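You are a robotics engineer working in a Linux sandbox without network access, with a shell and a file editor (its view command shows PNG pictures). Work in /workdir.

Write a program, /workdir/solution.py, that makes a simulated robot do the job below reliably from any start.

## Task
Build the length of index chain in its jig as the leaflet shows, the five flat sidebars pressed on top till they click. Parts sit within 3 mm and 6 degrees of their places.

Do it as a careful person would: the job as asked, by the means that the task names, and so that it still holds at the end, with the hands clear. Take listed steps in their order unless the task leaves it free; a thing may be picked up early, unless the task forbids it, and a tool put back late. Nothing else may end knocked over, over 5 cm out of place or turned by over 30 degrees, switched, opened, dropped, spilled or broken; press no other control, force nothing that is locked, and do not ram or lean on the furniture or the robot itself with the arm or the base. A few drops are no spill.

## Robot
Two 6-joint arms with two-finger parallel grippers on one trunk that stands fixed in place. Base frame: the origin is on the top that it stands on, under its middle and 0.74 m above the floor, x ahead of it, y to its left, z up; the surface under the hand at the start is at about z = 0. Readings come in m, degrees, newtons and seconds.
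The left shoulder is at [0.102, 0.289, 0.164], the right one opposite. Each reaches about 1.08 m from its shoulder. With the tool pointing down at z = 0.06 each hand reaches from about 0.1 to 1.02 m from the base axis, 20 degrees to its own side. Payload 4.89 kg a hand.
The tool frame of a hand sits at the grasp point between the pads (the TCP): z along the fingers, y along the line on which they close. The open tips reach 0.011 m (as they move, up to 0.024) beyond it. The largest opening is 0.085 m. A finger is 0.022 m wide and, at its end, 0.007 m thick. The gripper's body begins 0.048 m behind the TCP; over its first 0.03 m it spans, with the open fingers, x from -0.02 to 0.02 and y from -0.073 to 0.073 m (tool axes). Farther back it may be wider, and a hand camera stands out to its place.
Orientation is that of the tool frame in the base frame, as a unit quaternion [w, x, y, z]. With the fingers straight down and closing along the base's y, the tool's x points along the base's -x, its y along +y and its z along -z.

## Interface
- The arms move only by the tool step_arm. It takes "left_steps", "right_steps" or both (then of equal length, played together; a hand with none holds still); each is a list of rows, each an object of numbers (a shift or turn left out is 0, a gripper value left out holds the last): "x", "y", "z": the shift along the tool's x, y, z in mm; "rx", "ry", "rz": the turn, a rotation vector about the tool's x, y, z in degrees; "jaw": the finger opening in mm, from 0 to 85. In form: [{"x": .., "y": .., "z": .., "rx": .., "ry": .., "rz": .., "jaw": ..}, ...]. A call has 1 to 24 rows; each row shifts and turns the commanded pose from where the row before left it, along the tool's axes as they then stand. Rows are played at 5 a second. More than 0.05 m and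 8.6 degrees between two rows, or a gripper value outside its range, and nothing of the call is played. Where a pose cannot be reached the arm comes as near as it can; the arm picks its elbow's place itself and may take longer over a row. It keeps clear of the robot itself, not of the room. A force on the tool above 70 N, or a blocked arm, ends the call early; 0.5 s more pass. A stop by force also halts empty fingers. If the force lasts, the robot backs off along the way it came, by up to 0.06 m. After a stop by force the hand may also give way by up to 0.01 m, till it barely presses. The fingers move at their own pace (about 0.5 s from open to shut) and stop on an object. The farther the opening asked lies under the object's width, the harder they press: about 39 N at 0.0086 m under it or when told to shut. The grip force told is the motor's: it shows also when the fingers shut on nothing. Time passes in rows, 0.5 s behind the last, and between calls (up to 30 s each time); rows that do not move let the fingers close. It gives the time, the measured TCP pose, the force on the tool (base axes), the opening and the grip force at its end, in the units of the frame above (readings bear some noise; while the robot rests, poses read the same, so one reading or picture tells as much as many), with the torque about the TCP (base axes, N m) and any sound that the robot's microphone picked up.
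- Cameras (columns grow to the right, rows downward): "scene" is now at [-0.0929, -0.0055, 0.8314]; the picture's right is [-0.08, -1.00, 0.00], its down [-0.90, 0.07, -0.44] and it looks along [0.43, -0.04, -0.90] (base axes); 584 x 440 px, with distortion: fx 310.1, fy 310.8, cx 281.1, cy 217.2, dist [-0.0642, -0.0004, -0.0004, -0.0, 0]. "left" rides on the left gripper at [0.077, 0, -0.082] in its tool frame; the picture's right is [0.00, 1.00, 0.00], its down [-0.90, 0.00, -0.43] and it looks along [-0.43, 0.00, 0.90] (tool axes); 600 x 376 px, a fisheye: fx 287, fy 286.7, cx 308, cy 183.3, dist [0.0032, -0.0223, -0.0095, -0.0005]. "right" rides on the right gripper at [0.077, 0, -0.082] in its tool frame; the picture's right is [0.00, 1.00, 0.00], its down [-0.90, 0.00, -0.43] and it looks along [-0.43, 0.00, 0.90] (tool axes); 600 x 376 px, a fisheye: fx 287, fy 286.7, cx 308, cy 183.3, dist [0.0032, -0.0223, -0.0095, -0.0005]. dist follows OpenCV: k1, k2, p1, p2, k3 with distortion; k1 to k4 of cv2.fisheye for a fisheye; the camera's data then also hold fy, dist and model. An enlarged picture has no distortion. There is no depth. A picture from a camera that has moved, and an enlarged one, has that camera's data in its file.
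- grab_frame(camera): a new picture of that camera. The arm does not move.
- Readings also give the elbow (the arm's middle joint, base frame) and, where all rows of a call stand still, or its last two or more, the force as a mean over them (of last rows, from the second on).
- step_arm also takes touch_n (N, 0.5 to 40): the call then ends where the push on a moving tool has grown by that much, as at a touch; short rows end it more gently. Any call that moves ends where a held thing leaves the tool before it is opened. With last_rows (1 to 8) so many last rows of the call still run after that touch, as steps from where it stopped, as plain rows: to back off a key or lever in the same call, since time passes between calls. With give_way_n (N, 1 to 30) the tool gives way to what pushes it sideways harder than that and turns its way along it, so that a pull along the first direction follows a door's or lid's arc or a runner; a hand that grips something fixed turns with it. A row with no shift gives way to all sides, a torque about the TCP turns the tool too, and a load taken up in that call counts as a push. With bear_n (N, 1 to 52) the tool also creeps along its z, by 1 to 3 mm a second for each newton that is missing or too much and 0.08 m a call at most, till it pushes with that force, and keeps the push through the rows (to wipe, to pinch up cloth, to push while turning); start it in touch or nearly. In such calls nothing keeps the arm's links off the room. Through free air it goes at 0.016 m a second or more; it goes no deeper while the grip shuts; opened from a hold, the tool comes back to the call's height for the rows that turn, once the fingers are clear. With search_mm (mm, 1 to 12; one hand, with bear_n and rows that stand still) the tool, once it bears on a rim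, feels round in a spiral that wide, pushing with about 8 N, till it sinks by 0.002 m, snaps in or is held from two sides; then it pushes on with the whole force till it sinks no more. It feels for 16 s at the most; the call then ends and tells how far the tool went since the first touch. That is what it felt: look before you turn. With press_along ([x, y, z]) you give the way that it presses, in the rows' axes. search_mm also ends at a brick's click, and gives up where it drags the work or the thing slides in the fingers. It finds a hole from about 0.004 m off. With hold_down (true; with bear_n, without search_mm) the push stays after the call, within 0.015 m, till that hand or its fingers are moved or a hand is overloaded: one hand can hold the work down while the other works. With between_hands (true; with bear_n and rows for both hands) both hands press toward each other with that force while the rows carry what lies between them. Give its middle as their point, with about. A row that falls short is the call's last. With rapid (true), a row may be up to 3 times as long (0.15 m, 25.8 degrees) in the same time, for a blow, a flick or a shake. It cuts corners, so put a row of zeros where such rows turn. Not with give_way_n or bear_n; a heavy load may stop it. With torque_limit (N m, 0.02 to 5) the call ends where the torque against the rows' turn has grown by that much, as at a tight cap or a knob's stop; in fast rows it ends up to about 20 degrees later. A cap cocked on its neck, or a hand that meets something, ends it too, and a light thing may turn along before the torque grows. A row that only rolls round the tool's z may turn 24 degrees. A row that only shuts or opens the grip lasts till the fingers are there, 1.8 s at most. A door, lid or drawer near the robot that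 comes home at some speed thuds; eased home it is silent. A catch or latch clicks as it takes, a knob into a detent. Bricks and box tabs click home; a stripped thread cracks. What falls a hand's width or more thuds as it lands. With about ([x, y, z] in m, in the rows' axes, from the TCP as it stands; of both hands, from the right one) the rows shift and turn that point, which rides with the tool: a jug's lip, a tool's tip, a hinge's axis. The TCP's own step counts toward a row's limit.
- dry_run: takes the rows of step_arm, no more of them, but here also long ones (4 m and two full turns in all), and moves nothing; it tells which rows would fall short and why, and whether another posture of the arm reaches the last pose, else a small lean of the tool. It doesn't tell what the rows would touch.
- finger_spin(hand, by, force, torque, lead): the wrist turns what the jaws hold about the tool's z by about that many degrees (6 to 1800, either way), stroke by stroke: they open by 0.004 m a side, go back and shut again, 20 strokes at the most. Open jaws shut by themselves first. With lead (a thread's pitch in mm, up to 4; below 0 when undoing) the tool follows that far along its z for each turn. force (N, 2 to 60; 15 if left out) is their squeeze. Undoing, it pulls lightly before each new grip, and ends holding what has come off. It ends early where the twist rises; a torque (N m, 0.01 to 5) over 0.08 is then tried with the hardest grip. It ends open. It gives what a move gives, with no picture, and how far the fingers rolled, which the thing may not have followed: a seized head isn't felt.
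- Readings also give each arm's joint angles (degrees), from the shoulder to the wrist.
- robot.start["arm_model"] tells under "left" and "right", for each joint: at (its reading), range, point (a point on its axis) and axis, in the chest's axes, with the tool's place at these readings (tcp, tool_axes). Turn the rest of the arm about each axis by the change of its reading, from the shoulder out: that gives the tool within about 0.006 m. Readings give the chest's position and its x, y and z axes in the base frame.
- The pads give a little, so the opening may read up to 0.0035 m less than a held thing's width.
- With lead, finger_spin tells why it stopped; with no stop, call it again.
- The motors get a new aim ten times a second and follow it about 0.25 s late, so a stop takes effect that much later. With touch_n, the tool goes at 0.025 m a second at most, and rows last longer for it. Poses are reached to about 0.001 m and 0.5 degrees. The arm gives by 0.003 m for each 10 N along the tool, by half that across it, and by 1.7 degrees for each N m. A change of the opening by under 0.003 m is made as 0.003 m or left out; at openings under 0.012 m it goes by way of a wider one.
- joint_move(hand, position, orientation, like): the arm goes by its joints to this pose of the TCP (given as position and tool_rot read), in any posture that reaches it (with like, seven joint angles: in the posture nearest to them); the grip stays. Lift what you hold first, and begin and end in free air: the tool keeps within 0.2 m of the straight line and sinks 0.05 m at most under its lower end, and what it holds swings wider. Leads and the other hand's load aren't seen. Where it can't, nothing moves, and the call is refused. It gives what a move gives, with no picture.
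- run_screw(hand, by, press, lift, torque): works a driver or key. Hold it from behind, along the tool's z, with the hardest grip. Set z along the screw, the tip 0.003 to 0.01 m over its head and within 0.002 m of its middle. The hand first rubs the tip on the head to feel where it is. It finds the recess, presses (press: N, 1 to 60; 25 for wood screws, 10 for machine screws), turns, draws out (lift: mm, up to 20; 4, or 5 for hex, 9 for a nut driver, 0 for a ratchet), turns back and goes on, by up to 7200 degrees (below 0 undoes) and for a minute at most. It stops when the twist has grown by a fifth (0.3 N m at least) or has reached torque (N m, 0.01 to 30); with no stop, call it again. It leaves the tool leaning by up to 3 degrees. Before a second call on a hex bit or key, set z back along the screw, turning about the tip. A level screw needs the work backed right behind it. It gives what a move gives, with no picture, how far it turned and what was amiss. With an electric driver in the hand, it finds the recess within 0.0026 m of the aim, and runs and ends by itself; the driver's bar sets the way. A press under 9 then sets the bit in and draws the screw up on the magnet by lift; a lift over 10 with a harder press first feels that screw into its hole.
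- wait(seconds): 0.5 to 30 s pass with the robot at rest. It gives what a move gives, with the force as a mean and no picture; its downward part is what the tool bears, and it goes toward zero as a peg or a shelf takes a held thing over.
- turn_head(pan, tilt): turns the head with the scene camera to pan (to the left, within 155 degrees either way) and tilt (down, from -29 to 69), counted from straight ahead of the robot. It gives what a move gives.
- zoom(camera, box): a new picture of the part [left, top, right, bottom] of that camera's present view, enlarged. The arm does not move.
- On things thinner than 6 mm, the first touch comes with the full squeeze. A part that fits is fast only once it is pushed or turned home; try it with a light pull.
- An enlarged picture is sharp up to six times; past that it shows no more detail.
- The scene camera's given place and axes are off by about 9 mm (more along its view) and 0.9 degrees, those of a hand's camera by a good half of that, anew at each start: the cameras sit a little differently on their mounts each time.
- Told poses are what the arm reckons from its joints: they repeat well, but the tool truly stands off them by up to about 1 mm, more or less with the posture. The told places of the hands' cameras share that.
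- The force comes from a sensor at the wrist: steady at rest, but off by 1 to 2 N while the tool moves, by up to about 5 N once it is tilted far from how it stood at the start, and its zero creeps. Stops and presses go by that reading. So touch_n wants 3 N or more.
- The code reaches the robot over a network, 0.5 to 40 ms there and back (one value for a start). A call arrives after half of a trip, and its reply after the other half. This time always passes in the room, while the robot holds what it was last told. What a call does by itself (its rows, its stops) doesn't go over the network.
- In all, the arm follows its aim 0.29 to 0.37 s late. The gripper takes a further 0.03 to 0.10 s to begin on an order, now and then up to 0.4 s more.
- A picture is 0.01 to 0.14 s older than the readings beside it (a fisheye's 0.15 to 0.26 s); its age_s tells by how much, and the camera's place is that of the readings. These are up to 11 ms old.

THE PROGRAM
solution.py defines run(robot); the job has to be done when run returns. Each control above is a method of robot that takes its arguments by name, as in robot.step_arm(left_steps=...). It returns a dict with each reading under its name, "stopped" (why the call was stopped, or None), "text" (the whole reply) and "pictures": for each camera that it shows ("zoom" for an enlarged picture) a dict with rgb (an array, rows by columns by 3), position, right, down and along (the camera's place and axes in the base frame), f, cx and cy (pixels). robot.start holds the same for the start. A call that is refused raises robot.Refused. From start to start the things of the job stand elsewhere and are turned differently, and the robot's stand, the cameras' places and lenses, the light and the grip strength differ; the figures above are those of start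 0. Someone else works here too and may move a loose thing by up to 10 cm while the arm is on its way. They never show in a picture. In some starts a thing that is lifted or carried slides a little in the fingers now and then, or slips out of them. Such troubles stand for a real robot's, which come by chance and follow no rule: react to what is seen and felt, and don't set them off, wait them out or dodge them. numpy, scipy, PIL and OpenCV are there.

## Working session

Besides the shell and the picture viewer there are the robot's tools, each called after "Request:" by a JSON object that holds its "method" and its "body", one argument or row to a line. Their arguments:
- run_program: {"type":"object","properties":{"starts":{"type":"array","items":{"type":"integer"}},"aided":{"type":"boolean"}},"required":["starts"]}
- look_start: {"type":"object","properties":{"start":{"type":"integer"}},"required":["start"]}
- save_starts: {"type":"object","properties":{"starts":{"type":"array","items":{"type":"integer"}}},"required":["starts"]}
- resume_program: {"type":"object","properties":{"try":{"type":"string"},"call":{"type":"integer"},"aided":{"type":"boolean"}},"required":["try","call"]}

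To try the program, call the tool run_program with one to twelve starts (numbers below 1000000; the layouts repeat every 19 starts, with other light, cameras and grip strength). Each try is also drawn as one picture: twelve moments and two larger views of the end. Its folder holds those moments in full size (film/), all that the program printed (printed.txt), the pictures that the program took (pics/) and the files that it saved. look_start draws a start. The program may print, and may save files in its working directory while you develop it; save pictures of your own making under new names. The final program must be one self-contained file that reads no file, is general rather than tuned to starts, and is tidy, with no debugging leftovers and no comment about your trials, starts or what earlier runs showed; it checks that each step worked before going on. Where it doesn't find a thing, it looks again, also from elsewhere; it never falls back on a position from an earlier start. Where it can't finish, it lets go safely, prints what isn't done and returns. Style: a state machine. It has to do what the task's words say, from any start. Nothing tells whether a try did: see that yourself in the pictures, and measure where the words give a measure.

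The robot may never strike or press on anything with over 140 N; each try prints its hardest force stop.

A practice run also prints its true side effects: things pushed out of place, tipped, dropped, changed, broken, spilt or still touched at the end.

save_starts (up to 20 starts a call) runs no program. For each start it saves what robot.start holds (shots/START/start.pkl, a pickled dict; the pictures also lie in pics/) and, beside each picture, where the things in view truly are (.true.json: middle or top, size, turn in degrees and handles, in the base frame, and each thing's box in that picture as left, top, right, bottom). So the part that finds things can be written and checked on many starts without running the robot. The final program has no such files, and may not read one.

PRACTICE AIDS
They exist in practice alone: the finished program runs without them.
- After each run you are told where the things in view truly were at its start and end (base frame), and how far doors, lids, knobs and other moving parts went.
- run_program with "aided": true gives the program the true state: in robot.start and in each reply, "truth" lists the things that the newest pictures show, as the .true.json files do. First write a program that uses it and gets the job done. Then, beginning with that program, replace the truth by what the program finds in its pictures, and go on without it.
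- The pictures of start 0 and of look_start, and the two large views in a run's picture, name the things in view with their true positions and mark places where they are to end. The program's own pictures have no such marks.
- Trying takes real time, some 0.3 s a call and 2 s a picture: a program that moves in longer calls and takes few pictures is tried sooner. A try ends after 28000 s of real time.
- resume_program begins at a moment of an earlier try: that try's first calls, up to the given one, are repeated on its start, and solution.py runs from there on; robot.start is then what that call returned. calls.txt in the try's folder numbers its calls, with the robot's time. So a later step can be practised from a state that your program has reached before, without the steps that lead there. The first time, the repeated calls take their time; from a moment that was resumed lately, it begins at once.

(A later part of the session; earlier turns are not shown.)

```bash
cd /workdir && cat src/c_arm.py src/d_find.py
```

```text
# ---------------------------------------------------------------- arms

class Setback(Exception):
    """A step did not work out; the state machine decides how to go on."""


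def tip_reach(opening):
    """How far the finger tips stand beyond the tool's grasp point."""
    return 24.2 - 13.2 * ((opening - 12) / 73) ** 2


def hand_shape(opening):
    """Balls (x, y, z, radius) that cover the hand and its camera, in the frame of its pose."""
    finger = [(x, 4, z, 4) for x in (-7, 0, 7) for z in (4, 12, 20, 28)]
    finger += [(x, out, z, radius) for x in (-6, 6) for out, z, radius in ((7, 38, 8), (16, 52, 15))]
    fingers = [(x, side * (opening / 2 + out), z - tip_reach(opening), radius)
               for x, out, z, radius in finger for side in (-1, 1)]
    body = [(0, y, 63, 22) for y in (-50, -25, 0, 25, 50)] + [(0, 0, z, 46) for z in (100, 140, 185)]
    return np.array(fingers + body + [(-82, 0, 93, 32), (-50, 0, 110, 28)], float)


def rows_through(poses):
    """The step_arm rows that lead from the first pose through the others."""
    rows = []
    for here, there in zip(poses, poses[1:]):
        axes = tool_axes(here)
        shift = axes.T @ (there[:3] - here[:3])
        turn = Rotation.from_matrix(axes.T @ tool_axes(there)).as_rotvec(degrees=True)
        rows.append(dict(zip(("x", "y", "z", "rx", "ry", "rz"), map(float, (*shift, *turn)))))
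    return rows


class Link:
    """The robot, with its latest readings and the sounds heard so far."""

    def __init__(self, robot):
        self.robot = robot
        self.readings = dict(robot.start)
        self.sounds = []

    def call(self, control, **arguments):
        try:
            reply = getattr(self.robot, control)(**arguments)
        except self.robot.Refused as refusal:
            raise Setback(f"{control} was refused: {refusal}") from refusal
        self.readings.update(reply)
        if reply.get("heard"):
            self.sounds.append(str(reply["heard"]))
        return reply

    def clicked(self):
        return any("snap" in sound or "click" in sound for sound in self.sounds)

    def picture(self, camera):
        return self.call("grab_frame", camera=camera)["pictures"][camera]

    def enlarge(self, camera, wide, points):
        """An enlarged picture of the points, given the camera's present whole view."""
        pixels = wide.project(np.asarray(points))
        low = np.clip(pixels.min(0), 0, wide.size - 61)
        high = np.clip(pixels.max(0), low + 60, wide.size - 1)
        return self.call("zoom", camera=camera, box=[int(v) for v in (*low, *high)])["pictures"]["zoom"]


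class Arm:
    HAND, WRIST, OFFSET = 242.0, 100.0, 134.0       # the last links, from the grasp point back
    GIVE = 0.4                                      # mm for each N along the fingers

    def __init__(self, link, name):
        self.link, self.name = link, name
        self.side = 1 if name == "right" else -1
        start = link.robot.start
        self.base = (np.array(start["arm_model"][name]["point"][0]) + start["chest position"]) * 1000
        self.aim = self.pose()
        self.wake = self.aim    # where the hand was just before it was last stopped
        self.wide = View(start["pictures"][name], np.zeros(6))
        self.mount = np.append(self.wide.told.T @ (self.wide.place - self.aim[:3]), np.zeros(3))
        self.camera_turn = tool_axes(self.aim).T @ self.wide.told
        self.parked = False
        self.jig = None         # the jig's pose as this arm measures it

    def reading(self, what):
        return self.link.readings[f"{self.name}_{what}"]

    def pose(self):
        axes = Rotation.from_quat(np.roll(self.reading("tool_rot"), -1)).as_matrix() * [-1, 1, -1]
        return pose_of(np.array(self.reading("position")) * 1000, axes)

    def opening(self):
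        return self.reading("opening") * 1000

    def holds(self, kind):
        return max(kind.width - 6, 1) < self.opening() < kind.width + 6

    def frame(self, pose):
        """The wrist's middle and the bearing of the arm's plane."""
        wrist = placed(pose, (0, 0, self.HAND))
        out = wrist[:2] - self.base[:2]
        return wrist, heading(out) - self.side * np.degrees(np.arcsin(min(self.OFFSET / np.linalg.norm(out), 1)))

    def twist(self, pose):
        """The angle of the last joint."""
        return wrap(self.side * (self.frame(pose)[1] - pose[3]))

    def may_reach(self, pose):
        return 200 < gap(self.frame(pose)[0], self.base) < 930 and abs(self.twist(pose)) < 168

    def at_ease(self, pose):
        """Whether the arm is neither too folded nor too stretched there to press."""
        return 270 < gap(pose, self.base) < 880

    def balls(self, pose, shape):
        """The hand's shape at the pose, with the wrist's links added."""
        wrist, bearing = self.frame(pose)
        across = np.append(unit(bearing + 90), 0)
        along = np.cross(across, turned(*pose[3:])[:, 2])
        knuckle = wrist - self.WRIST * along / np.linalg.norm(along)
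        links = [wrist] + [knuckle - self.side * step * across for step in (0, 65, 130)]
        return np.vstack([np.column_stack([placed(pose, shape[:, :3]), shape[:, 3]]),
                          np.column_stack([links, np.full(4, 62)])])

    def around(self, radius, bearing, z, twist=0.0):
        """A pose at a bearing from the arm's base, counted toward the other arm."""
        pose = at(self.base[:2] + radius * unit(self.side * bearing), z)
        pose[3] = self.frame(pose)[1] - self.side * twist
        return pose

    def path(self, start, goal, curved=False):
        """Poses one row apart, straight or curving round the base, within the last joint's range."""
        ends = np.array([start, goal])
        ends[:, 3] = self.twist(start), self.twist(goal)
        if curved:
            ends[:, :2] = [(gap(pose, self.base), wrap(heading(pose[:2] - self.base[:2]) + 30 * self.side))
                           for pose in (start, goal)]

        def between(share):
            pose = ends[0] + share * (ends[1] - ends[0])
            if curved:
                pose[:2] = self.base[:2] + pose[0] * unit(pose[1] - 30 * self.side)
            twist = pose[3]
            pose[3] = self.frame(at(pose, 0))[1] - self.side * twist
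            for _ in range(6 if np.abs(pose[4:]).max() > 0.2 else 0):
                pose[3] = self.frame(pose)[1] - self.side * twist
            return pose

        shares = np.linspace(0, 1, 17)
        change = np.diff([start, *map(between, shares[1:-1]), goal], axis=0)
        effort = np.maximum(np.linalg.norm(change[:, :3], axis=1) / 42,
                            np.linalg.norm(wrap(change[:, 3:]), axis=1) / 7)
        done = np.append(0, np.cumsum(effort + 1e-9))
        shares = np.interp(np.linspace(0, done[-1], int(done[-1]) + 2), done, shares)
        return [between(share) for share in shares[1:-1]] + [np.array(goal)]

    def hindrance(self, poses):
        """What of the robot itself keeps the arm from going through these poses, if anything."""
        stride = -(-(len(poses) - 2) // 22) or 1
        rows = rows_through([self.aim] + poses[:-2][::-1][::stride][::-1] + poses[-2:])
        text = self.link.call("dry_run", **{f"{self.name}_steps": rows})["text"]
        return text if "short" in text else ""

    def step(self, rows, **options):
        return self.link.call("step_arm", **{f"{self.name}_steps": rows}, **options)["stopped"]

    def play(self, poses, jaw=None, settle=0, **options):
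        """Go through the poses. True if the touch asked for in the options ended the move."""
        poses = [self.aim] + list(poses)
        poses += [poses[-1]] * settle
        for first in range(0, len(poses) - 1, 24):
            stretch = poses[first:first + 25]
            rows = rows_through(stretch)
            if jaw is not None:
                rows[0]["jaw"] = float(jaw)
            stopped = self.step(rows, **options)
            self.aim, pose = np.array(stretch[-1]), self.pose()
            if stopped and "as was asked" in stopped:
                line = stretch[-1] - stretch[0]
                self.aim = stretch[0] + line * ((pose - stretch[0])[:3] @ line[:3]) / (line[:3] @ line[:3])
                return True
            slack = 1 + np.linalg.norm(pose[:3] - poses[0][:3]) / 200
            if stopped or gap(pose, self.aim) + abs(pose[2] - self.aim[2]) > 5 * slack \
                    or np.abs(wrap(pose - self.aim)[3:]).max() > 2 * slack:
                reached = np.linalg.norm((stretch - pose)[:, :3], axis=1).argmin()
                self.aim, self.wake = pose, stretch[max(reached - 1, 0)]
                raise Setback(stopped or f"the {self.name} arm fell short")
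        return False

    def follow(self, poses, jaw=None):
        """Go through free air and come to rest."""
        self.play(poses, jaw, settle=2)
        error = self.pose() - self.aim
        self.aim = self.pose() - np.append(np.clip(0.7 * error[:3], -0.7, 0.7), 0.85 * wrap(error[3:]))

    def go(self, goal, jaw=None):
        self.follow(self.path(self.aim, goal), jaw)

    def back_off(self, z=LOW):
        if z > self.aim[2] + 3:
            self.go(backed(self.aim, z))

    def home_in(self, goal, tolerance):
        """Bring the measured place to the goal; the joints move in small jumps."""
        self.go(goal)
        for _ in range(4):
            error = self.pose()[:2] - goal[:2]
            if np.linalg.norm(error) < tolerance:
                break
            self.play([self.aim - at(0.7 * error, 0)], settle=1)

    def feel(self, shift, force, slow):
        """Shift the hand, the last `slow` mm in short rows. True if a touch ended it."""
        length = np.linalg.norm(shift)
        knee = max(length - slow, 0)
        marks = np.concatenate([np.linspace(a, b, int((b - a) / step) + 2)[1:]
                                for a, b, step in ((0, knee, 5.0), (knee, length, 1.6)) if b > a])
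        return self.play([self.aim + np.pad(shift, (0, 3)) * mark / length for mark in marks], touch_n=force)

    def bear(self, force, rows=({},) * 8, **options):
        """Push straight down with the force, then take the load off. Gives the pose under load."""
        self.step(list(rows), bear_n=force, press_along=[float(v) for v in -tool_axes(self.aim)[2]], **options)
        loaded = self.pose()
        unloading = max(self.reading("ft_force")[2], 0) * self.GIVE + 0.5
        self.step(rows_through([loaded, loaded + at((0, 0), unloading)]) + [{}, {}])
        self.aim = at(self.pose(), self.pose()[2], *self.aim[3:])
        return loaded

    def set_jaw(self, opening):
        self.play([self.aim], opening)

    def open_to(self, opening):
        if abs(self.opening() - opening) > 2:
            self.set_jaw(opening)

    def look(self, points=None):
        """A picture from the hand's camera, enlarged to the points if any are given."""
        pose = self.pose()
        if points is None:
            picture = self.link.picture(self.name)
        else:
            self.wide.told, self.wide.anchor = tool_axes(pose) @ self.camera_turn, pose[:3]
            self.wide.remount(self.mount)
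            picture = self.link.enlarge(self.name, self.wide, points)
        return View(picture, self.mount, pose[:3])


def box(pose, half_x, half_y, height):
    return placed(pose, list(itertools.product((-half_x, 0, half_x), (-half_y, 0, half_y), (0, height))))


def box_round(kind, pose, margin):
    return box(pose, kind.half + kind.radius + margin, kind.radius + margin, kind.height)


# ---------------------------------------------------------------- finding things
# A tint is log(red / green) and log(blue / green), less those of the table top.

GREEN, ORANGE, GOLD = (-0.16, -0.31), (0.75, -0.85), (0.33, -0.86)
RED, YELLOW = (1.65, 0.15), (0.4, -1.95)
TABLE, GREY, WOOD = (0.0, 0.0), (0.18, -0.07), (0.42, -0.47)


class Plan:
    """A view redrawn as seen from straight above, for a square at height z."""

    def __init__(self, view, middle, half, z, step):
        self.view, self.step = view, step
        ticks = np.arange(-half, half, step)
        x, y = np.meshgrid(middle[0] + ticks, middle[1] + ticks)
        self.points = np.dstack([x, y, np.full_like(x, z)])
        pixels = view.project(self.points)
        self.seen = view.shows(pixels, 1)
        self.logs = np.log(cv2.GaussianBlur(view.sample(pixels), (0, 0), 0.7) + 6)
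        lit = self.logs[self.seen & (self.logs.mean(2) > 3.7)]
        blueness = lit[:, 2] - lit[:, 0]
        self.table = np.median(lit[blueness >= np.median(blueness)], 0) if len(lit) else np.zeros(3)

    def tinted(self, tint, tolerance):
        logs = self.logs - self.table
        return self.seen & (np.linalg.norm(logs[..., ::2] - logs[..., 1:2] - tint, axis=2) < tolerance)

    def coloured_like(self, kind):
        return self.tinted(ORANGE, 0.42) if kind is ROLLER else self.tinted(GREY, 0.14)

    def values(self, layer, pose, xs, ys):
        """What a layer of the plan holds at a grid of points in the frame of the pose."""
        points = placed(pose, list(itertools.product(xs, ys, [0])))[:, :2] - self.points[0, 0, :2]
        column, row = np.clip(np.round(points / self.step).astype(int), 0, len(layer) - 1).T
        return layer[row, column]

    def patches(self, mask, bridge):
        """The points of each connected patch, largest first, with gaps of up to bridge closed."""
        kernel = np.ones((int(bridge / self.step) | 1,) * 2, np.uint8)
        mask = cv2.morphologyEx(mask.astype(np.uint8), cv2.MORPH_OPEN, np.ones((2, 2), np.uint8))
        count, labels, stats, _ = cv2.connectedComponentsWithStats(cv2.morphologyEx(mask, cv2.MORPH_CLOSE, kernel))
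        order = sorted(range(1, count), key=lambda label: -stats[label, cv2.CC_STAT_AREA])
        return [self.points[labels == label] for label in order[:30]]

    def matches(self, outline, yaws, least):
        """The poses at which a flat outline runs along clear edges, best first."""
        gx, gy = (cv2.Sobel(self.logs, -1, *order) / 8 for order in ((1, 0), (0, 1)))
        doubled = ((gx + 1j * gy) ** 2).mean(2)
        doubled *= binary_erosion(self.seen, iterations=3) / (np.abs(doubled) + 0.02 ** 2)
        spectrum = fft.fft2(doubled.astype(np.complex64))
        scores = []
        for yaw in yaws:
            shape = moved(at((0, 0), 0, yaw), outline)
            pattern = np.zeros(doubled.shape, np.complex64)
            column, row = np.round(shape[:, :2] / self.step).astype(int).T
            np.add.at(pattern, (row, column), -(shape[:, 3] + 1j * shape[:, 4]) ** 2 / len(shape))
            scores.append(fft.ifft2(spectrum * fft.fft2(pattern).conj()).real)
        best, way = np.max(scores, 0), np.argmax(scores, 0)
        peaks = np.argwhere((best > least) & (best == maximum_filter(best, int(24 / self.step))))
        return [(best[row, column], at(self.points[row, column], self.points[0, 0, 2], yaws[way[row, column]]))
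                for row, column in sorted(peaks, key=lambda peak: -best[tuple(peak)])]


def bounds(points):
    """The pose and the half sizes of the smallest rectangle round the points, long side first."""
    middle, size, angle = cv2.minAreaRect(points[:, :2].astype(np.float32))
    return at(middle, 0, angle + 90 * (size[1] > size[0])), np.array(sorted(size, reverse=True)) / 2


def find_jig(view):
    """The rough pose of the green jig, told end from end by the gilt link in it, or None."""
    plan = Plan(view, (350, 0), 560, NEST, 2.5)
    for patch in plan.patches(plan.tinted(GREEN, 0.14) | plan.tinted(GOLD, 0.3), 10):
        pose, halves = bounds(patch)
        if 170 < halves[0] < 225 and 34 < halves[1] < 60:
            gold = local(pose, plan.points[plan.tinted(GOLD, 0.3)])
            gold = gold[(np.abs(gold[:, :2]) < halves - 8).all(1)]
            if len(gold) > 100:
                pose[3] = wrap(pose[3] + 180 * (np.median(gold[:, 0]) > 0))
                return compose(pose, at((0, 7), 0))
    return None


def find_leaflet(view):
    """The pose of the middle of the leaflet's foot, with x pointing behind it."""
    poses = grid(at((560, 0), 0), (160, 330, 0, 32, 0, 0), (6, 8, 1, 2, 1, 1))
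    rough = view.best_of(LEAFLET, poses, 2.0)
    return adjust(rough, (6, 6, 0.1, 2, 0.1, 0.1), lambda pose: [(view, moved(pose, LEAFLET))], (3, 2.5))


def find_bins(view):
    plan = Plan(view, (500, 0), 800, 0, 4)
    patches = plan.patches(plan.tinted(RED, 0.7) | plan.tinted(YELLOW, 0.6), 12)
    return [bounds(patch) for patch in patches if len(patch) * plan.step ** 2 > 8000]


def find_parts(view, middle, half, wanted):
    """The (score, kind, pose) of what looks like a loose part; the wanted kinds settle doubts."""
    found = []
    across, beside, ends = range(-10, 11, 4), (-25, -21, 21, 25), (-40, -36, -32, -28, -24, 24, 28, 32, 36, 40)
    for floor in (0.0, RAIL):
        plan = Plan(view, middle, half, floor + PLATE, 1.5)
        shade = (plan.logs - plan.table).mean(2)
        grey, wood, brass = plan.coloured_like(INNER), plan.tinted(WOOD, 0.22), plan.tinted(GOLD, 0.45)
        table = plan.tinted(TABLE, 0.12)
        for score, pose in plan.matches(stadium(0, 0, RIM), np.arange(0, 180, 5.0), 0.58):
            on_rails = plan.values(wood, pose, range(-30, 31, 4), beside).mean() > 0.3
            on_table = not on_rails and plan.values(table, pose, range(-30, 31, 4), beside).mean() > 0.3
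            if plan.values(grey, pose, across, across).mean() < 0.55 or not (on_rails if floor else on_table):
                continue
            dark = np.median(plan.values(shade, pose, across, across)) < -0.3
            kind = OUTER if dark else INNER
            if not on_rails and BUSHED in wanted and plan.values(brass, pose, ends, across).mean() > 0.12:
                kind = BUSHED
            elif not on_rails and dark and PIN_LINK in wanted:
                kind = PIN_LINK
            found.append((score, kind, raised(pose, floor)))
    orange = plan.coloured_like(ROLLER)
    for score, pose in plan.matches(arc(0, 0, 0, ROLLER.width / 2, 72), [0.0], 0.6):
        if plan.values(orange, pose, (-12, -9, 9, 12), (-12, -9, 9, 12)).mean() > 0.5:
            found.append((score, ROLLER, raised(pose, 0.0)))
    return found


def find_traces(view, middle, half, kind):
    """The places over the table top that show a part-sized patch of the kind's colour."""
    plan = Plan(view, middle, half, 15.0, 1.5)
    table = plan.patches(plan.tinted(TABLE, 0.1), 5)
    if not table:
        return []
    border = cv2.convexHull(table[0][:, :2].astype(np.float32))
    spots = [bounds(patch)[0] for patch in plan.patches(plan.coloured_like(kind), 3)
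             if 200 < len(patch) * plan.step ** 2 < 6000]
    return [spot for spot in spots if cv2.pointPolygonTest(border, tuple(spot[:2]), True) > 10]


def find_strays(view, spot, kind):
    """The (support, kind, pose) of what may be a part that has dropped near the spot, however it lies."""
    found = []
    for lie in (kind, *(fallen for fallen in FALLEN if fallen.upright is kind)):
        yaws = np.arange(0, 360 if lie.upright else 180, 6) if lie.half else [heading(spot[:3] - view.place)]
        places = []
        for z in range(0, 13 if lie.upright else 49, 12):
            plan = Plan(view, spot, 150, z + lie.rim[:, 2].max(), 3.0)
            likely = binary_dilation(plan.coloured_like(kind), iterations=1 if lie.half else 4)
            places.append(plan.points[likely & (gap(plan.points, spot) < 75)] * (1, 1, 0) + (0, 0, z))
        poses = np.vstack([np.pad(np.vstack(places), ((0, 0), (0, 3))) + at((0, 0), 0, yaw) for yaw in yaws])
        for _ in range(2 if lie.upright else 4):
            if len(poses):
                rough = view.best_of(lie.outline[::2], poses, 5.0)
                poses = poses[(gap(poses, rough) > 15) | (np.abs(wrap(poses[:, 3] - rough[3])) > 15)]
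                spans = (6, 6, 9, 6 * (lie.half > 0), *((8, 15) if lie.upright else (32, 30)))
                rough = view.best_of(lie.outline[::2], grid(rough, spans, (2, 2, 4.5, 3, 8, 15)), 3.5)
                pose, support = locate(view, lie.outline, rough, (2, 2, 3, 2, 3, 6))
                found.append((support, lie, pose))
    return sorted(found, key=lambda sighting: -sighting[0])


def calibrate(views, rough, mount, looseness, jig, leeway):
    """Fit a camera's mount, and the jig's pose within the leeway, to pictures of the empty jig."""
    marks, targets = [], []
    for view in views:
        poses = grid(rough, (20, 20, 16, 2, 0, 0), (2, 2, 4, 1, 1, 1))
        seen = view.best_of(np.vstack([JIG_MARKS, JIG_RIM])[::2], poses, 2.5)
        seen = adjust(seen, (3, 3, 5, 1, 0.5, 0.5), lambda pose: [(view, moved(pose, JIG_MARKS))], (4, 2.5))
        pixels = view.project(moved(seen, JIG_MARKS)[:, :3])
        marks.append(JIG_MARKS[view.shows(pixels, 8)])
        targets.append(pixels[view.shows(pixels, 8)])
    if min(map(len, marks)) < 30:
        return mount, jig, 0.0

    def sightings(numbers):
        for view in views:
            view.remount(numbers[:6])
        return [(view, moved(at(numbers[6:], 0, numbers[8]), outline)) for view, outline in zip(views, marks)]

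    def errors(scaled):
        misses = [(view.project(outline[:, :3]) - target).ravel()
                  for (view, outline), target in zip(sightings(start + scaled * spread), targets)]
        return np.concatenate(misses + [2 * scaled])

    start = np.append(mount, jig[[0, 1, 3]])
    spread = np.array([looseness] * 3 + [looseness / 10] * 3 + [leeway, leeway, leeway / 7])
    numbers = adjust(start + spread * least_squares(errors, np.zeros(9)).x, spread, sightings, (3, 2.5))
    support = np.mean([view.support(outline) for view, outline in sightings(numbers)])
    return numbers[:6], at(numbers[6:], 0, numbers[8]), support
```

```bash
cd /workdir && cat src/e_bench.py; sed -n 1,330p src/f_job.py
```

```text
# ---------------------------------------------------------------- what stands on the bench

@dataclass(eq=False)
class Solid:
    """An upright box, grown in plan by a radius."""
    pose: np.ndarray
    halves: tuple
    height: float
    radius: float = 0.0

    def distance(self, points):
        points = local(self.pose, points)
        aside = np.linalg.norm(np.maximum(np.abs(points[..., :2]) - self.halves, 0), axis=-1) - self.radius
        return np.hypot(np.maximum(aside, 0), np.maximum(points[..., 2] - self.height, 0))


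@dataclass(eq=False)
class Part:
    kind: Kind
    pose: np.ndarray
    score: float = 1.0
    strayed: bool = False   # it may lie aslant, or on top of something
    failures: int = 0

    def solids(self):
        kind = self.kind
        if kind is ROLLER or kind.flat or kind.upright:
            return [Solid(self.pose, (kind.half, 0), kind.height, PIN if kind.upright else kind.radius)]
        studs = [Solid(compose(self.pose, at((x, 0), 0)), (0, 0), kind.height, 8.5) for x in (-HALF, HALF)]
        return [Solid(self.pose, (HALF, 0), PLATE, RIM)] + studs

    def balls(self, pose):
        """Balls that cover the part at a pose, none reaching below it."""
        radius = self.kind.radius
        middles = placed(pose, [(share * self.kind.half, 0, radius) for share in (-1, -0.5, 0, 0.5, 1)])
        return np.column_stack([middles, np.full(len(middles), radius)])

    def overlaps(self, other):
        spines = [part.balls(part.pose) for part in (self, other)]
        return gap(spines[0][:, None], spines[1]).min() < self.kind.radius + other.kind.radius - 3

    def coincides(self, other):
        plates = [part.kind.half == HALF for part in (self, other)]
        alike = not any(plates) or (all(plates) and abs(wrap(self.pose[3] - other.pose[3], 180)) < 12)
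        return alike and gap(self.pose, other.pose) < 10 and abs(self.pose[2] - other.pose[2]) < 12


class Bench:
    """What is known to stand on the bench."""

    def __init__(self):
        self.jig, self.posts, self.furniture, self.rests = [], [], [], []
        self.built, self.loose = [], []

    def set_jig(self, pose):
        self.jig = [Solid(compose(pose, at((0, -7), 0)), (185, 42), NEST + PLATE), Solid(pose, (205, 10), NEST + PLATE)]
        self.posts = [Solid(compose(pose, at(JOINTS[joint], 0)), (0, 0), POST, 5) for joint in (0, 5)]
        self.built = [Part(PIN_LINK, compose(pose, at((-PITCH, 0), NEST)))]

    def set_furniture(self, view):
        """Find the leaflet, which leans back on its easel, and the bins."""
        leaflet = compose(find_leaflet(view), compose(at((0, 0), 0, 0, 30), at((100, 0), 0)))
        self.furniture = [Solid(leaflet, (102, 214), 308)]
        self.furniture += [Solid(pose, halves + 12, 80) for pose, halves in find_bins(view)]

    def is_open(self, spot):
        """Whether a loose part could lie there."""
        return gap(spot, MAST) > 65 and all(solid.distance(at(spot, 0)[:3]) > 3 for solid in self.furniture)

    def note(self, sightings):
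        """Take in what a view showed; it replaces what was known of those places."""
        fresh = []
        for score, kind, pose in sorted(sightings, key=lambda sighting: -sighting[0]):
            part = Part(kind, pose, score)
            taken = fresh + [other for other in self.loose if other.strayed]
            if (self.is_open(pose) and all(solid.distance(at(pose, 0)[:3]) > 3 for solid in self.jig)
                    and not any(part.overlaps(other) for other in taken)):
                fresh.append(part)
        for part in fresh:
            known = [other for other in self.loose if part.overlaps(other)]
            same = [other for other in known if gap(other.pose, part.pose) < 20 and other.kind.half == part.kind.half]
            if same:
                z, yaw = same[0].pose[2:4]
                same[0].pose = at(part.pose, z, yaw + wrap(part.pose[3] - yaw, 180))
                same[0].score = max(same[0].score, part.score)
            elif part.score > 0.7 or not known:
                self.loose = [other for other in self.loose if other not in known] + [part]
            if part.pose[2] == RAIL:
                self.rests = [rest for rest in self.rests if gap(rest.pose, part.pose) > 30]
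                self.rests.append(Solid(raised(part.pose, 0), (44, 30), RAIL))

    def clearance(self, balls, target=None):
        """The room between balls (the last two axes) and everything but the target and what it lies on."""
        solids = self.posts + self.furniture
        solids += [solid for part in self.built + self.loose if part is not target for solid in part.solids()]
        if target is None or target.pose[2] < 4:
            solids += self.jig + self.rests
        middles, radii = balls[..., :3], balls[..., 3]
        above_table = np.where(radii > 20, middles[..., 2], np.inf)
        return (np.min([solid.distance(middles) for solid in solids] + [above_table], 0) - radii).min(-1)

    def route(self, arm, shape, goal, then=None):
        """Poses that bring the hand to the goal, and let it go on to `then`; None if there are none."""
        start = arm.aim
        margin = min(10, *self.clearance(np.array([arm.balls(pose, shape) for pose in (start, goal)]))) - 2
        hub = arm.around(480, 40, MIDDLE, arm.twist(goal))
        detours = [[]] + [[backed(start, max(z, start[2])), backed(goal, max(z, goal[2]))] for z in (160, MIDDLE)]
        detours += [[hub], [backed(start, max(160, start[2])), hub, backed(goal, max(160, goal[2]))],
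                    [raised(start, HIGH), raised(goal, HIGH)]]
        for stops, curved in itertools.product(detours, (False, True)):
            stops = [start, *stops, goal]
            poses = [pose for here, there in zip(stops, stops[1:])
                     for pose in arm.path(here, there, curved and gap(here, there) > 150)]
            halfway = [np.append((here + there)[:3] / 2, there[3:]) for here, there in zip(poses, poses[1:])]
            if self.clearance(np.array([arm.balls(pose, shape) for pose in poses + halfway])).min() < margin:
                continue
            hindrance = arm.hindrance(poses + ([] if then is None else [then]))
            if not hindrance:
                return poses
            if "no clear posture" in hindrance:
                break
        return None


# ---------------------------------------------------------------- the job

@dataclass(eq=False)
class Slot:
    """A place in the chain: the joints that a part goes on, and the height at which it seats."""
    kind: Kind
    joints: tuple
    seat: float

    def pose(self, jig, turn=0):
        return compose(jig, at(JOINTS[list(self.joints)].mean(0), self.seat, turn))

    def stud(self, joint):
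        """The outline and the height of the top over which the part goes at a joint."""
        if 0 < joint < 5:
            return PIN_TOP, NEST + PIN
        return (PIN_TOP, POST) if self.kind is BUSHED else (BUSH_TOP, NEST + PLATE + BUSH)


def leaflet_steps():
    inner_links, outer_links = ((0, 1), (4, 5), (2, 3)), ((1, 2), (3, 4))
    return ([Slot(PIN_LINK, outer_links[1], NEST)]
            + [Slot(BUSHED, joints, NEST + PLATE) for joints in inner_links]
            + [Slot(ROLLER, (joint,), NEST + 2 * PLATE) for joint in range(6)]
            + [Slot(INNER, joints, NEST + BUSH) for joints in inner_links]
            + [Slot(OUTER, joints, NEST + BUSH + PLATE) for joints in outer_links])


@dataclass(eq=False)
class Grip:
    """A way to take a part: the hand's turn from it, its lean, and its shift along it."""
    part: Part
    turn: float
    pitch: float = 0.0
    shift: float = 0.0
    drag: bool = False      # the shut fingers bear on top of the part, to slide it into the open

    @property
    def jaw(self):
        return 0 if self.drag else 2 * self.part.kind.radius + 12

    @property
    def handy(self):
        """Whether the part can go straight into the chain from this grip."""
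        level = np.abs(self.part.pose[4:]).max() < 5 and not self.part.kind.upright
        return level and abs(self.pitch) <= 15 and not self.shift

    @property
    def corner(self):
        """How far the lean drops a corner of the finger tips."""
        return 11 * abs(np.sin(np.radians(self.pitch)))

    @property
    def yaw(self):
        return self.turn + (self.part.pose[3] if self.part.kind.half else 0)

    def foot(self):
        """The point of the part's underside between the fingers, at the height of its lower edge."""
        kind, pose = self.part.kind, self.part.pose
        edges = placed(pose, [(self.shift * unit(self.turn)[0], y * kind.width / 2, 0) for y in (-1, 1)])
        return at(edges.mean(0), edges[:, 2].min(), self.yaw, self.pitch)

    def pose(self):
        kind, pose = self.part.kind, self.part.pose
        if self.drag:
            top = placed(pose, (0, 0, PLATE if kind.half else kind.height))
            return at(top, top[2] + tip_reach(12), self.yaw)
        tips = raised(self.foot(), max(self.foot()[2] + kind.hold, 1 + self.corner))
        return compose(tips, at((0, 0), tip_reach(self.jaw)))

    def above(self, rise=77):
        return backed(self.pose(), self.pose()[2] + rise)


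# The (lean, shift, drag) of grips, from the plain one to those for parts in awkward places.
GRIP_STYLES = ([(0, 0, False)],
               [(pitch, 0, False) for pitch in (8, -8, 15, -15)],
               [(0, 0, True)],
               list(itertools.product((0, 15, -15, 25, -25, 35, -35, 45, -45), (22, -22, 0), [False])))
PRESSES = (30, 42, 52)
PATIENCE = 200              # how many states may pass without a part going into the chain


class State(Enum):
    SURVEY = auto()         # park the arms, find the jig
    CALIBRATE = auto()      # measure the cameras against the jig, find the parts
    CHOOSE = auto()         # take the next step, pick a part and go above it
    SEARCH = auto()         # look again, from elsewhere
    TRACE = auto()          # look closely where a part went missing
    INSPECT = auto()        # measure the part where it lies
    DRAG = auto()           # slide the part to where the fingers have room
    GRASP = auto()
    CARRY = auto()
    SET_DOWN = auto()       # put the part on the bench, to take it afresh
    AIM = auto()            # measure the part in the fingers and the studs that it goes on
    INSERT = auto()
    VERIFY = auto()
    PRESS = auto()
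    RECOVER = auto()
    RETIRE = auto()         # let go, take the hands away
    END = auto()


class Job:
    def __init__(self, robot):
        self.link = Link(robot)
        self.arms = [Arm(self.link, name) for name in ("right", "left")]
        self.bench = Bench()
        self.todo = leaflet_steps()
        self.jig_sighting = self.scene_mount = None
        self.lookouts = self.new_lookouts()
        self.clues = []         # places where a missing part may be
        self.grip = self.slot = None
        self.held = None        # the held part's pose in the frame of the hand
        self.target = None      # the pose at which it is to seat
        self.attempts = 0       # at seating the held part
        self.patience = PATIENCE

    def run(self):
        state = State.SURVEY
        while state is not State.END:
            self.patience -= 1
            state = state if self.patience > 0 else State.RETIRE
            try:
                state = getattr(self, state.name.lower())()
            except (Setback, ValueError) as setback:
                print(f"{state.name}: {setback}")
                self.patience -= 4
                state = State.END if state is State.RETIRE else State.RECOVER
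        for slot in self.todo:
            print(f"Not done: the {slot.kind.name} on joints {slot.joints}")
        if not self.todo:
            print("The chain is built.")

    # ------------------------------------------------------------ the step in hand

    @property
    def wanted(self):
        return self.todo[0].kind

    def open_slots(self, arm=None):
        """The empty places for the wanted kind; of them, those that the arm can work at."""
        return [slot for slot in self.todo
                if slot.kind is self.wanted and (arm is None or arm.at_ease(slot.pose(arm.jig)))]

    def candidates(self):
        return [part for part in self.bench.loose if self.wanted in (part.kind, part.kind.upright)]

    def tick_off(self):
        self.todo.remove(self.slot)
        self.bench.built.append(Part(self.slot.kind, self.target))
        self.lookouts, self.patience = self.new_lookouts(), PATIENCE
        return State.CHOOSE

    # ------------------------------------------------------------ getting about

    def shape(self, arm):
        shape = hand_shape(arm.opening())
        if self.held is not None and arm is self.arm:
            shape = np.vstack([shape, self.grip.part.balls(self.held)])
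        return shape

    def travel(self, arm, goal, then=None):
        """Go to the goal, if there is a clear way."""
        poses = self.bench.route(arm, self.shape(arm), goal, then) if arm.may_reach(goal) else None
        if poses:
            arm.follow(poses)
        return bool(poses)

    def park(self, arm):
        """Swing an arm up and behind, out of the other arm's way and the scene camera's view."""
        if not arm.parked and self.travel(arm, arm.around(420, 0, HIGH + 40)):
            arm.follow(arm.path(arm.aim, arm.around(500, -152, 600), curved=True))
            arm.parked = True
        return arm.parked

    def park_all(self):
        for arm in self.arms * 2:
            self.park(arm)

    def use(self, arm):
        for other in self.arms:
            if other is not arm and not self.park(other):
                raise Setback(f"the {other.name} arm finds no way to its parking place")
        self.arm = arm
        if arm.parked:
            arm.parked = False
            arm.follow(arm.path(arm.aim, arm.around(420, 0, HIGH + 40), curved=True))

    def fit_arms(self):
        """The arms whose cameras are measured, the one in use first."""
        return sorted((arm for arm in self.arms if arm.jig is not None), key=lambda arm: arm is not self.arm)

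    # ------------------------------------------------------------ looking

    def note(self, view, middle, half, clues=False):
        """Take in the loose parts that a view shows and, if asked, other patches of the wanted colour."""
        bench = self.bench
        bench.note(find_parts(view, middle, half, {slot.kind for slot in self.todo}))
        for spot in find_traces(view, middle, half, self.wanted) if clues else ():
            known = [part.pose for part in bench.built + bench.loose] + self.clues
            if bench.is_open(spot) and gap(known, spot).min() > 28:
                self.clues.append(spot)

    def scan_bench(self, clues=False):
        """Find everything afresh with the scene camera."""
        self.park_all()
        wide = View(self.link.picture("scene"), self.scene_mount)
        self.bench.set_furniture(wide)
        self.bench.loose = []
        for middle in itertools.product((100, 480), (480, 20, -440)):
            picture = self.link.enlarge("scene", wide, box(at(middle, 0), 250, 290, 0))
            self.note(View(picture, self.scene_mount), middle, 288, clues)

    def look_over(self, spot):
        """Bring a hand's camera to bear on a spot. False if neither gets there."""
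        for (back, z), arm in itertools.product(((0, MIDDLE + 30), (150, HIGH)), self.fit_arms()):
            poses = [at(spot[:2] - back * unit(yaw), z, yaw) for yaw in range(0, 360, 45)]
            for pose in sorted(filter(arm.may_reach, poses), key=lambda pose: abs(arm.twist(pose))):
                self.use(arm)
                if self.travel(arm, pose):
                    arm.open_to(85)
                    return True
        return False

    @staticmethod
    def new_lookouts():
        """Where to look for a missing part; None stands for the scene camera."""
        spots = [np.array(spot, float) for spot in itertools.product((40, 420, -100), (0, 260, -260, 600, -600))]
        return ([None] + spots) * 2

    def calibrate_hand(self, arm, jig):
        self.use(arm)
        arm.open_to(85)
        if not any(self.travel(arm, at(jig, MIDDLE + 30, yaw)) for yaw in (0, 45, -45, 90, -90)):
            return
        seen = find_jig(arm.look())
        jig = jig if seen is None else seen
        views = []
        for x, turn in ((-35, 0), (110, 0), (60, 90), (-20, 180), (60, 270)):
            if len(views) < 4 and self.travel(arm, compose(jig, at((x, 0), 115, turn))):
                views.append(arm.look(box(compose(jig, at((x - 25 * unit(turn)[0], 0), 0)), 90, 45, 20)))
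        if len(views) >= 3:
            mount, jig, support = calibrate(views, jig, arm.mount, 6, jig, 20)
            if support > 0.7:
                arm.mount, arm.jig = mount, jig

    def measure_loose(self, part):
        """Find the part's exact pose, and its kind. False if it isn't there."""
        guess = part.pose if part.kind.half else compose(part.pose, at((0, 0), 0, self.arm.aim[3] - part.pose[3]))
        view = self.arm.look(box_round(part.kind, guess, 25 if part.kind.upright else 14))
        spans = np.array((4, 4, 4.5, 4, 6, 9) if part.strayed else (9, 9, 0.7, 6, 0, 0), float)
        spans[3] *= part.kind.half > 0
        for kind in (part.kind, *(() if part.strayed else LOOKALIKES[part.kind])):
            pose, support = locate(view, kind.outline, guess, spans)
            if support > 0.5 and (part.strayed or view.support(moved(pose, kind.marks)) > 0.5):
                part.kind, part.pose, part.score = kind, pose, 1.0
                return True
        return False

    def measure_held(self, points=()):
        """Find the part in the fingers, in a picture that also shows the points."""
        arm, kind = self.arm, self.grip.part.kind
        view = arm.look([*box_round(kind, compose(arm.pose(), self.held), 10), *points])
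        inside = view.within(arm.pose())
        outline = silhouette(kind.outline, local(self.held, inside.place)) if kind in DARK else kind.outline
        for spans in ((6, 0.5, 3, 0.5, 6, 0.5), (22, 0.5, 12, 0.5, 24, 0.5)):
            held, support = locate(inside, outline, self.held, spans)
            if support > 0.5:
                self.held = held
                return view
        return None

    def check_seat(self, tolerance):
        """Make sure that the part lies square in its place, at most so far above its seat."""
        kind = self.slot.kind
        view = self.arm.look(box_round(kind, self.target, 14))
        outline = kind.rim if kind is BUSHED else kind.outline      # the pins hide the bushes
        pose, support = locate(view, outline, self.target + at((0, 0), 1), (3, 3, 4.5, 2 * (kind.half > 0), 3, 1))
        error = compose(inverse(self.target), pose)
        if support < 0.5:
            self.clues.append(self.target)
            raise Setback(f"the {kind.name} is not to be seen in its seat")
        if error[2] > tolerance or gap(error, (0, 0)) > 3 or np.abs(error[3:]).max() > 4:
            self.bench.loose.append(Part(kind, pose, strayed=True))
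            raise Setback(f"the {kind.name} is not home in its seat")

    # ------------------------------------------------------------ gripping

    def room(self, arm, grip, shifts=np.zeros(3)):
        """The room that the hand has in a grip, or would have with the part so shifted."""
        balls = np.vstack([arm.balls(grip.above(rise), hand_shape(grip.jaw)) for rise in (0, 15, 40)])
        return self.bench.clearance(balls + np.insert(shifts, 3, 0, -1)[..., None, :], grip.part)

    def grips(self, arm, part, styles):
        """The grips in these styles that the arm has room for, each with its cost."""
        turns = range(0, 360, 180 if part.kind.half else 20)
        cramped = part.failures >= 2 or all(self.room(arm, Grip(part, turn)) < 2 for turn in turns)
        for (pitch, shift, drag), turn in itertools.product(styles, turns):
            grip = Grip(part, turn, pitch, shift, drag)
            if (shift and part.kind.half < HALF) or (drag and not cramped) or (part.failures == 2 and not drag):
                continue
            room = self.room(arm, grip) if arm.may_reach(grip.pose()) else -1
            if room > 0:
                strain = abs(pitch) + abs(shift) / 4 + abs(arm.twist(grip.pose())) / 30 + gap(part.pose, arm.aim) / 200
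                yield strain - min(room, 10) + 30 * (1 - part.score + part.failures - part.strayed), grip

    def hand_for(self, pose):
        """The pose of the hand that puts the held part at a pose."""
        return compose(pose, inverse(self.held))

    def let_go(self):
        self.arm.set_jaw(self.grip.part.kind.width + 12)
        self.held = None
        self.arm.back_off()

    # ------------------------------------------------------------ states

    def survey(self):
        for arm in self.arms:
            if not self.bench.furniture:
                arm.back_off(HIGH)
        self.park_all()
        for pan, tilt in ((0, 66), (-15, 58), (15, 58)):
            self.link.call("turn_head", pan=pan, tilt=tilt)
            wide = View(self.link.picture("scene"), np.zeros(6))
            jig = find_jig(wide)
```

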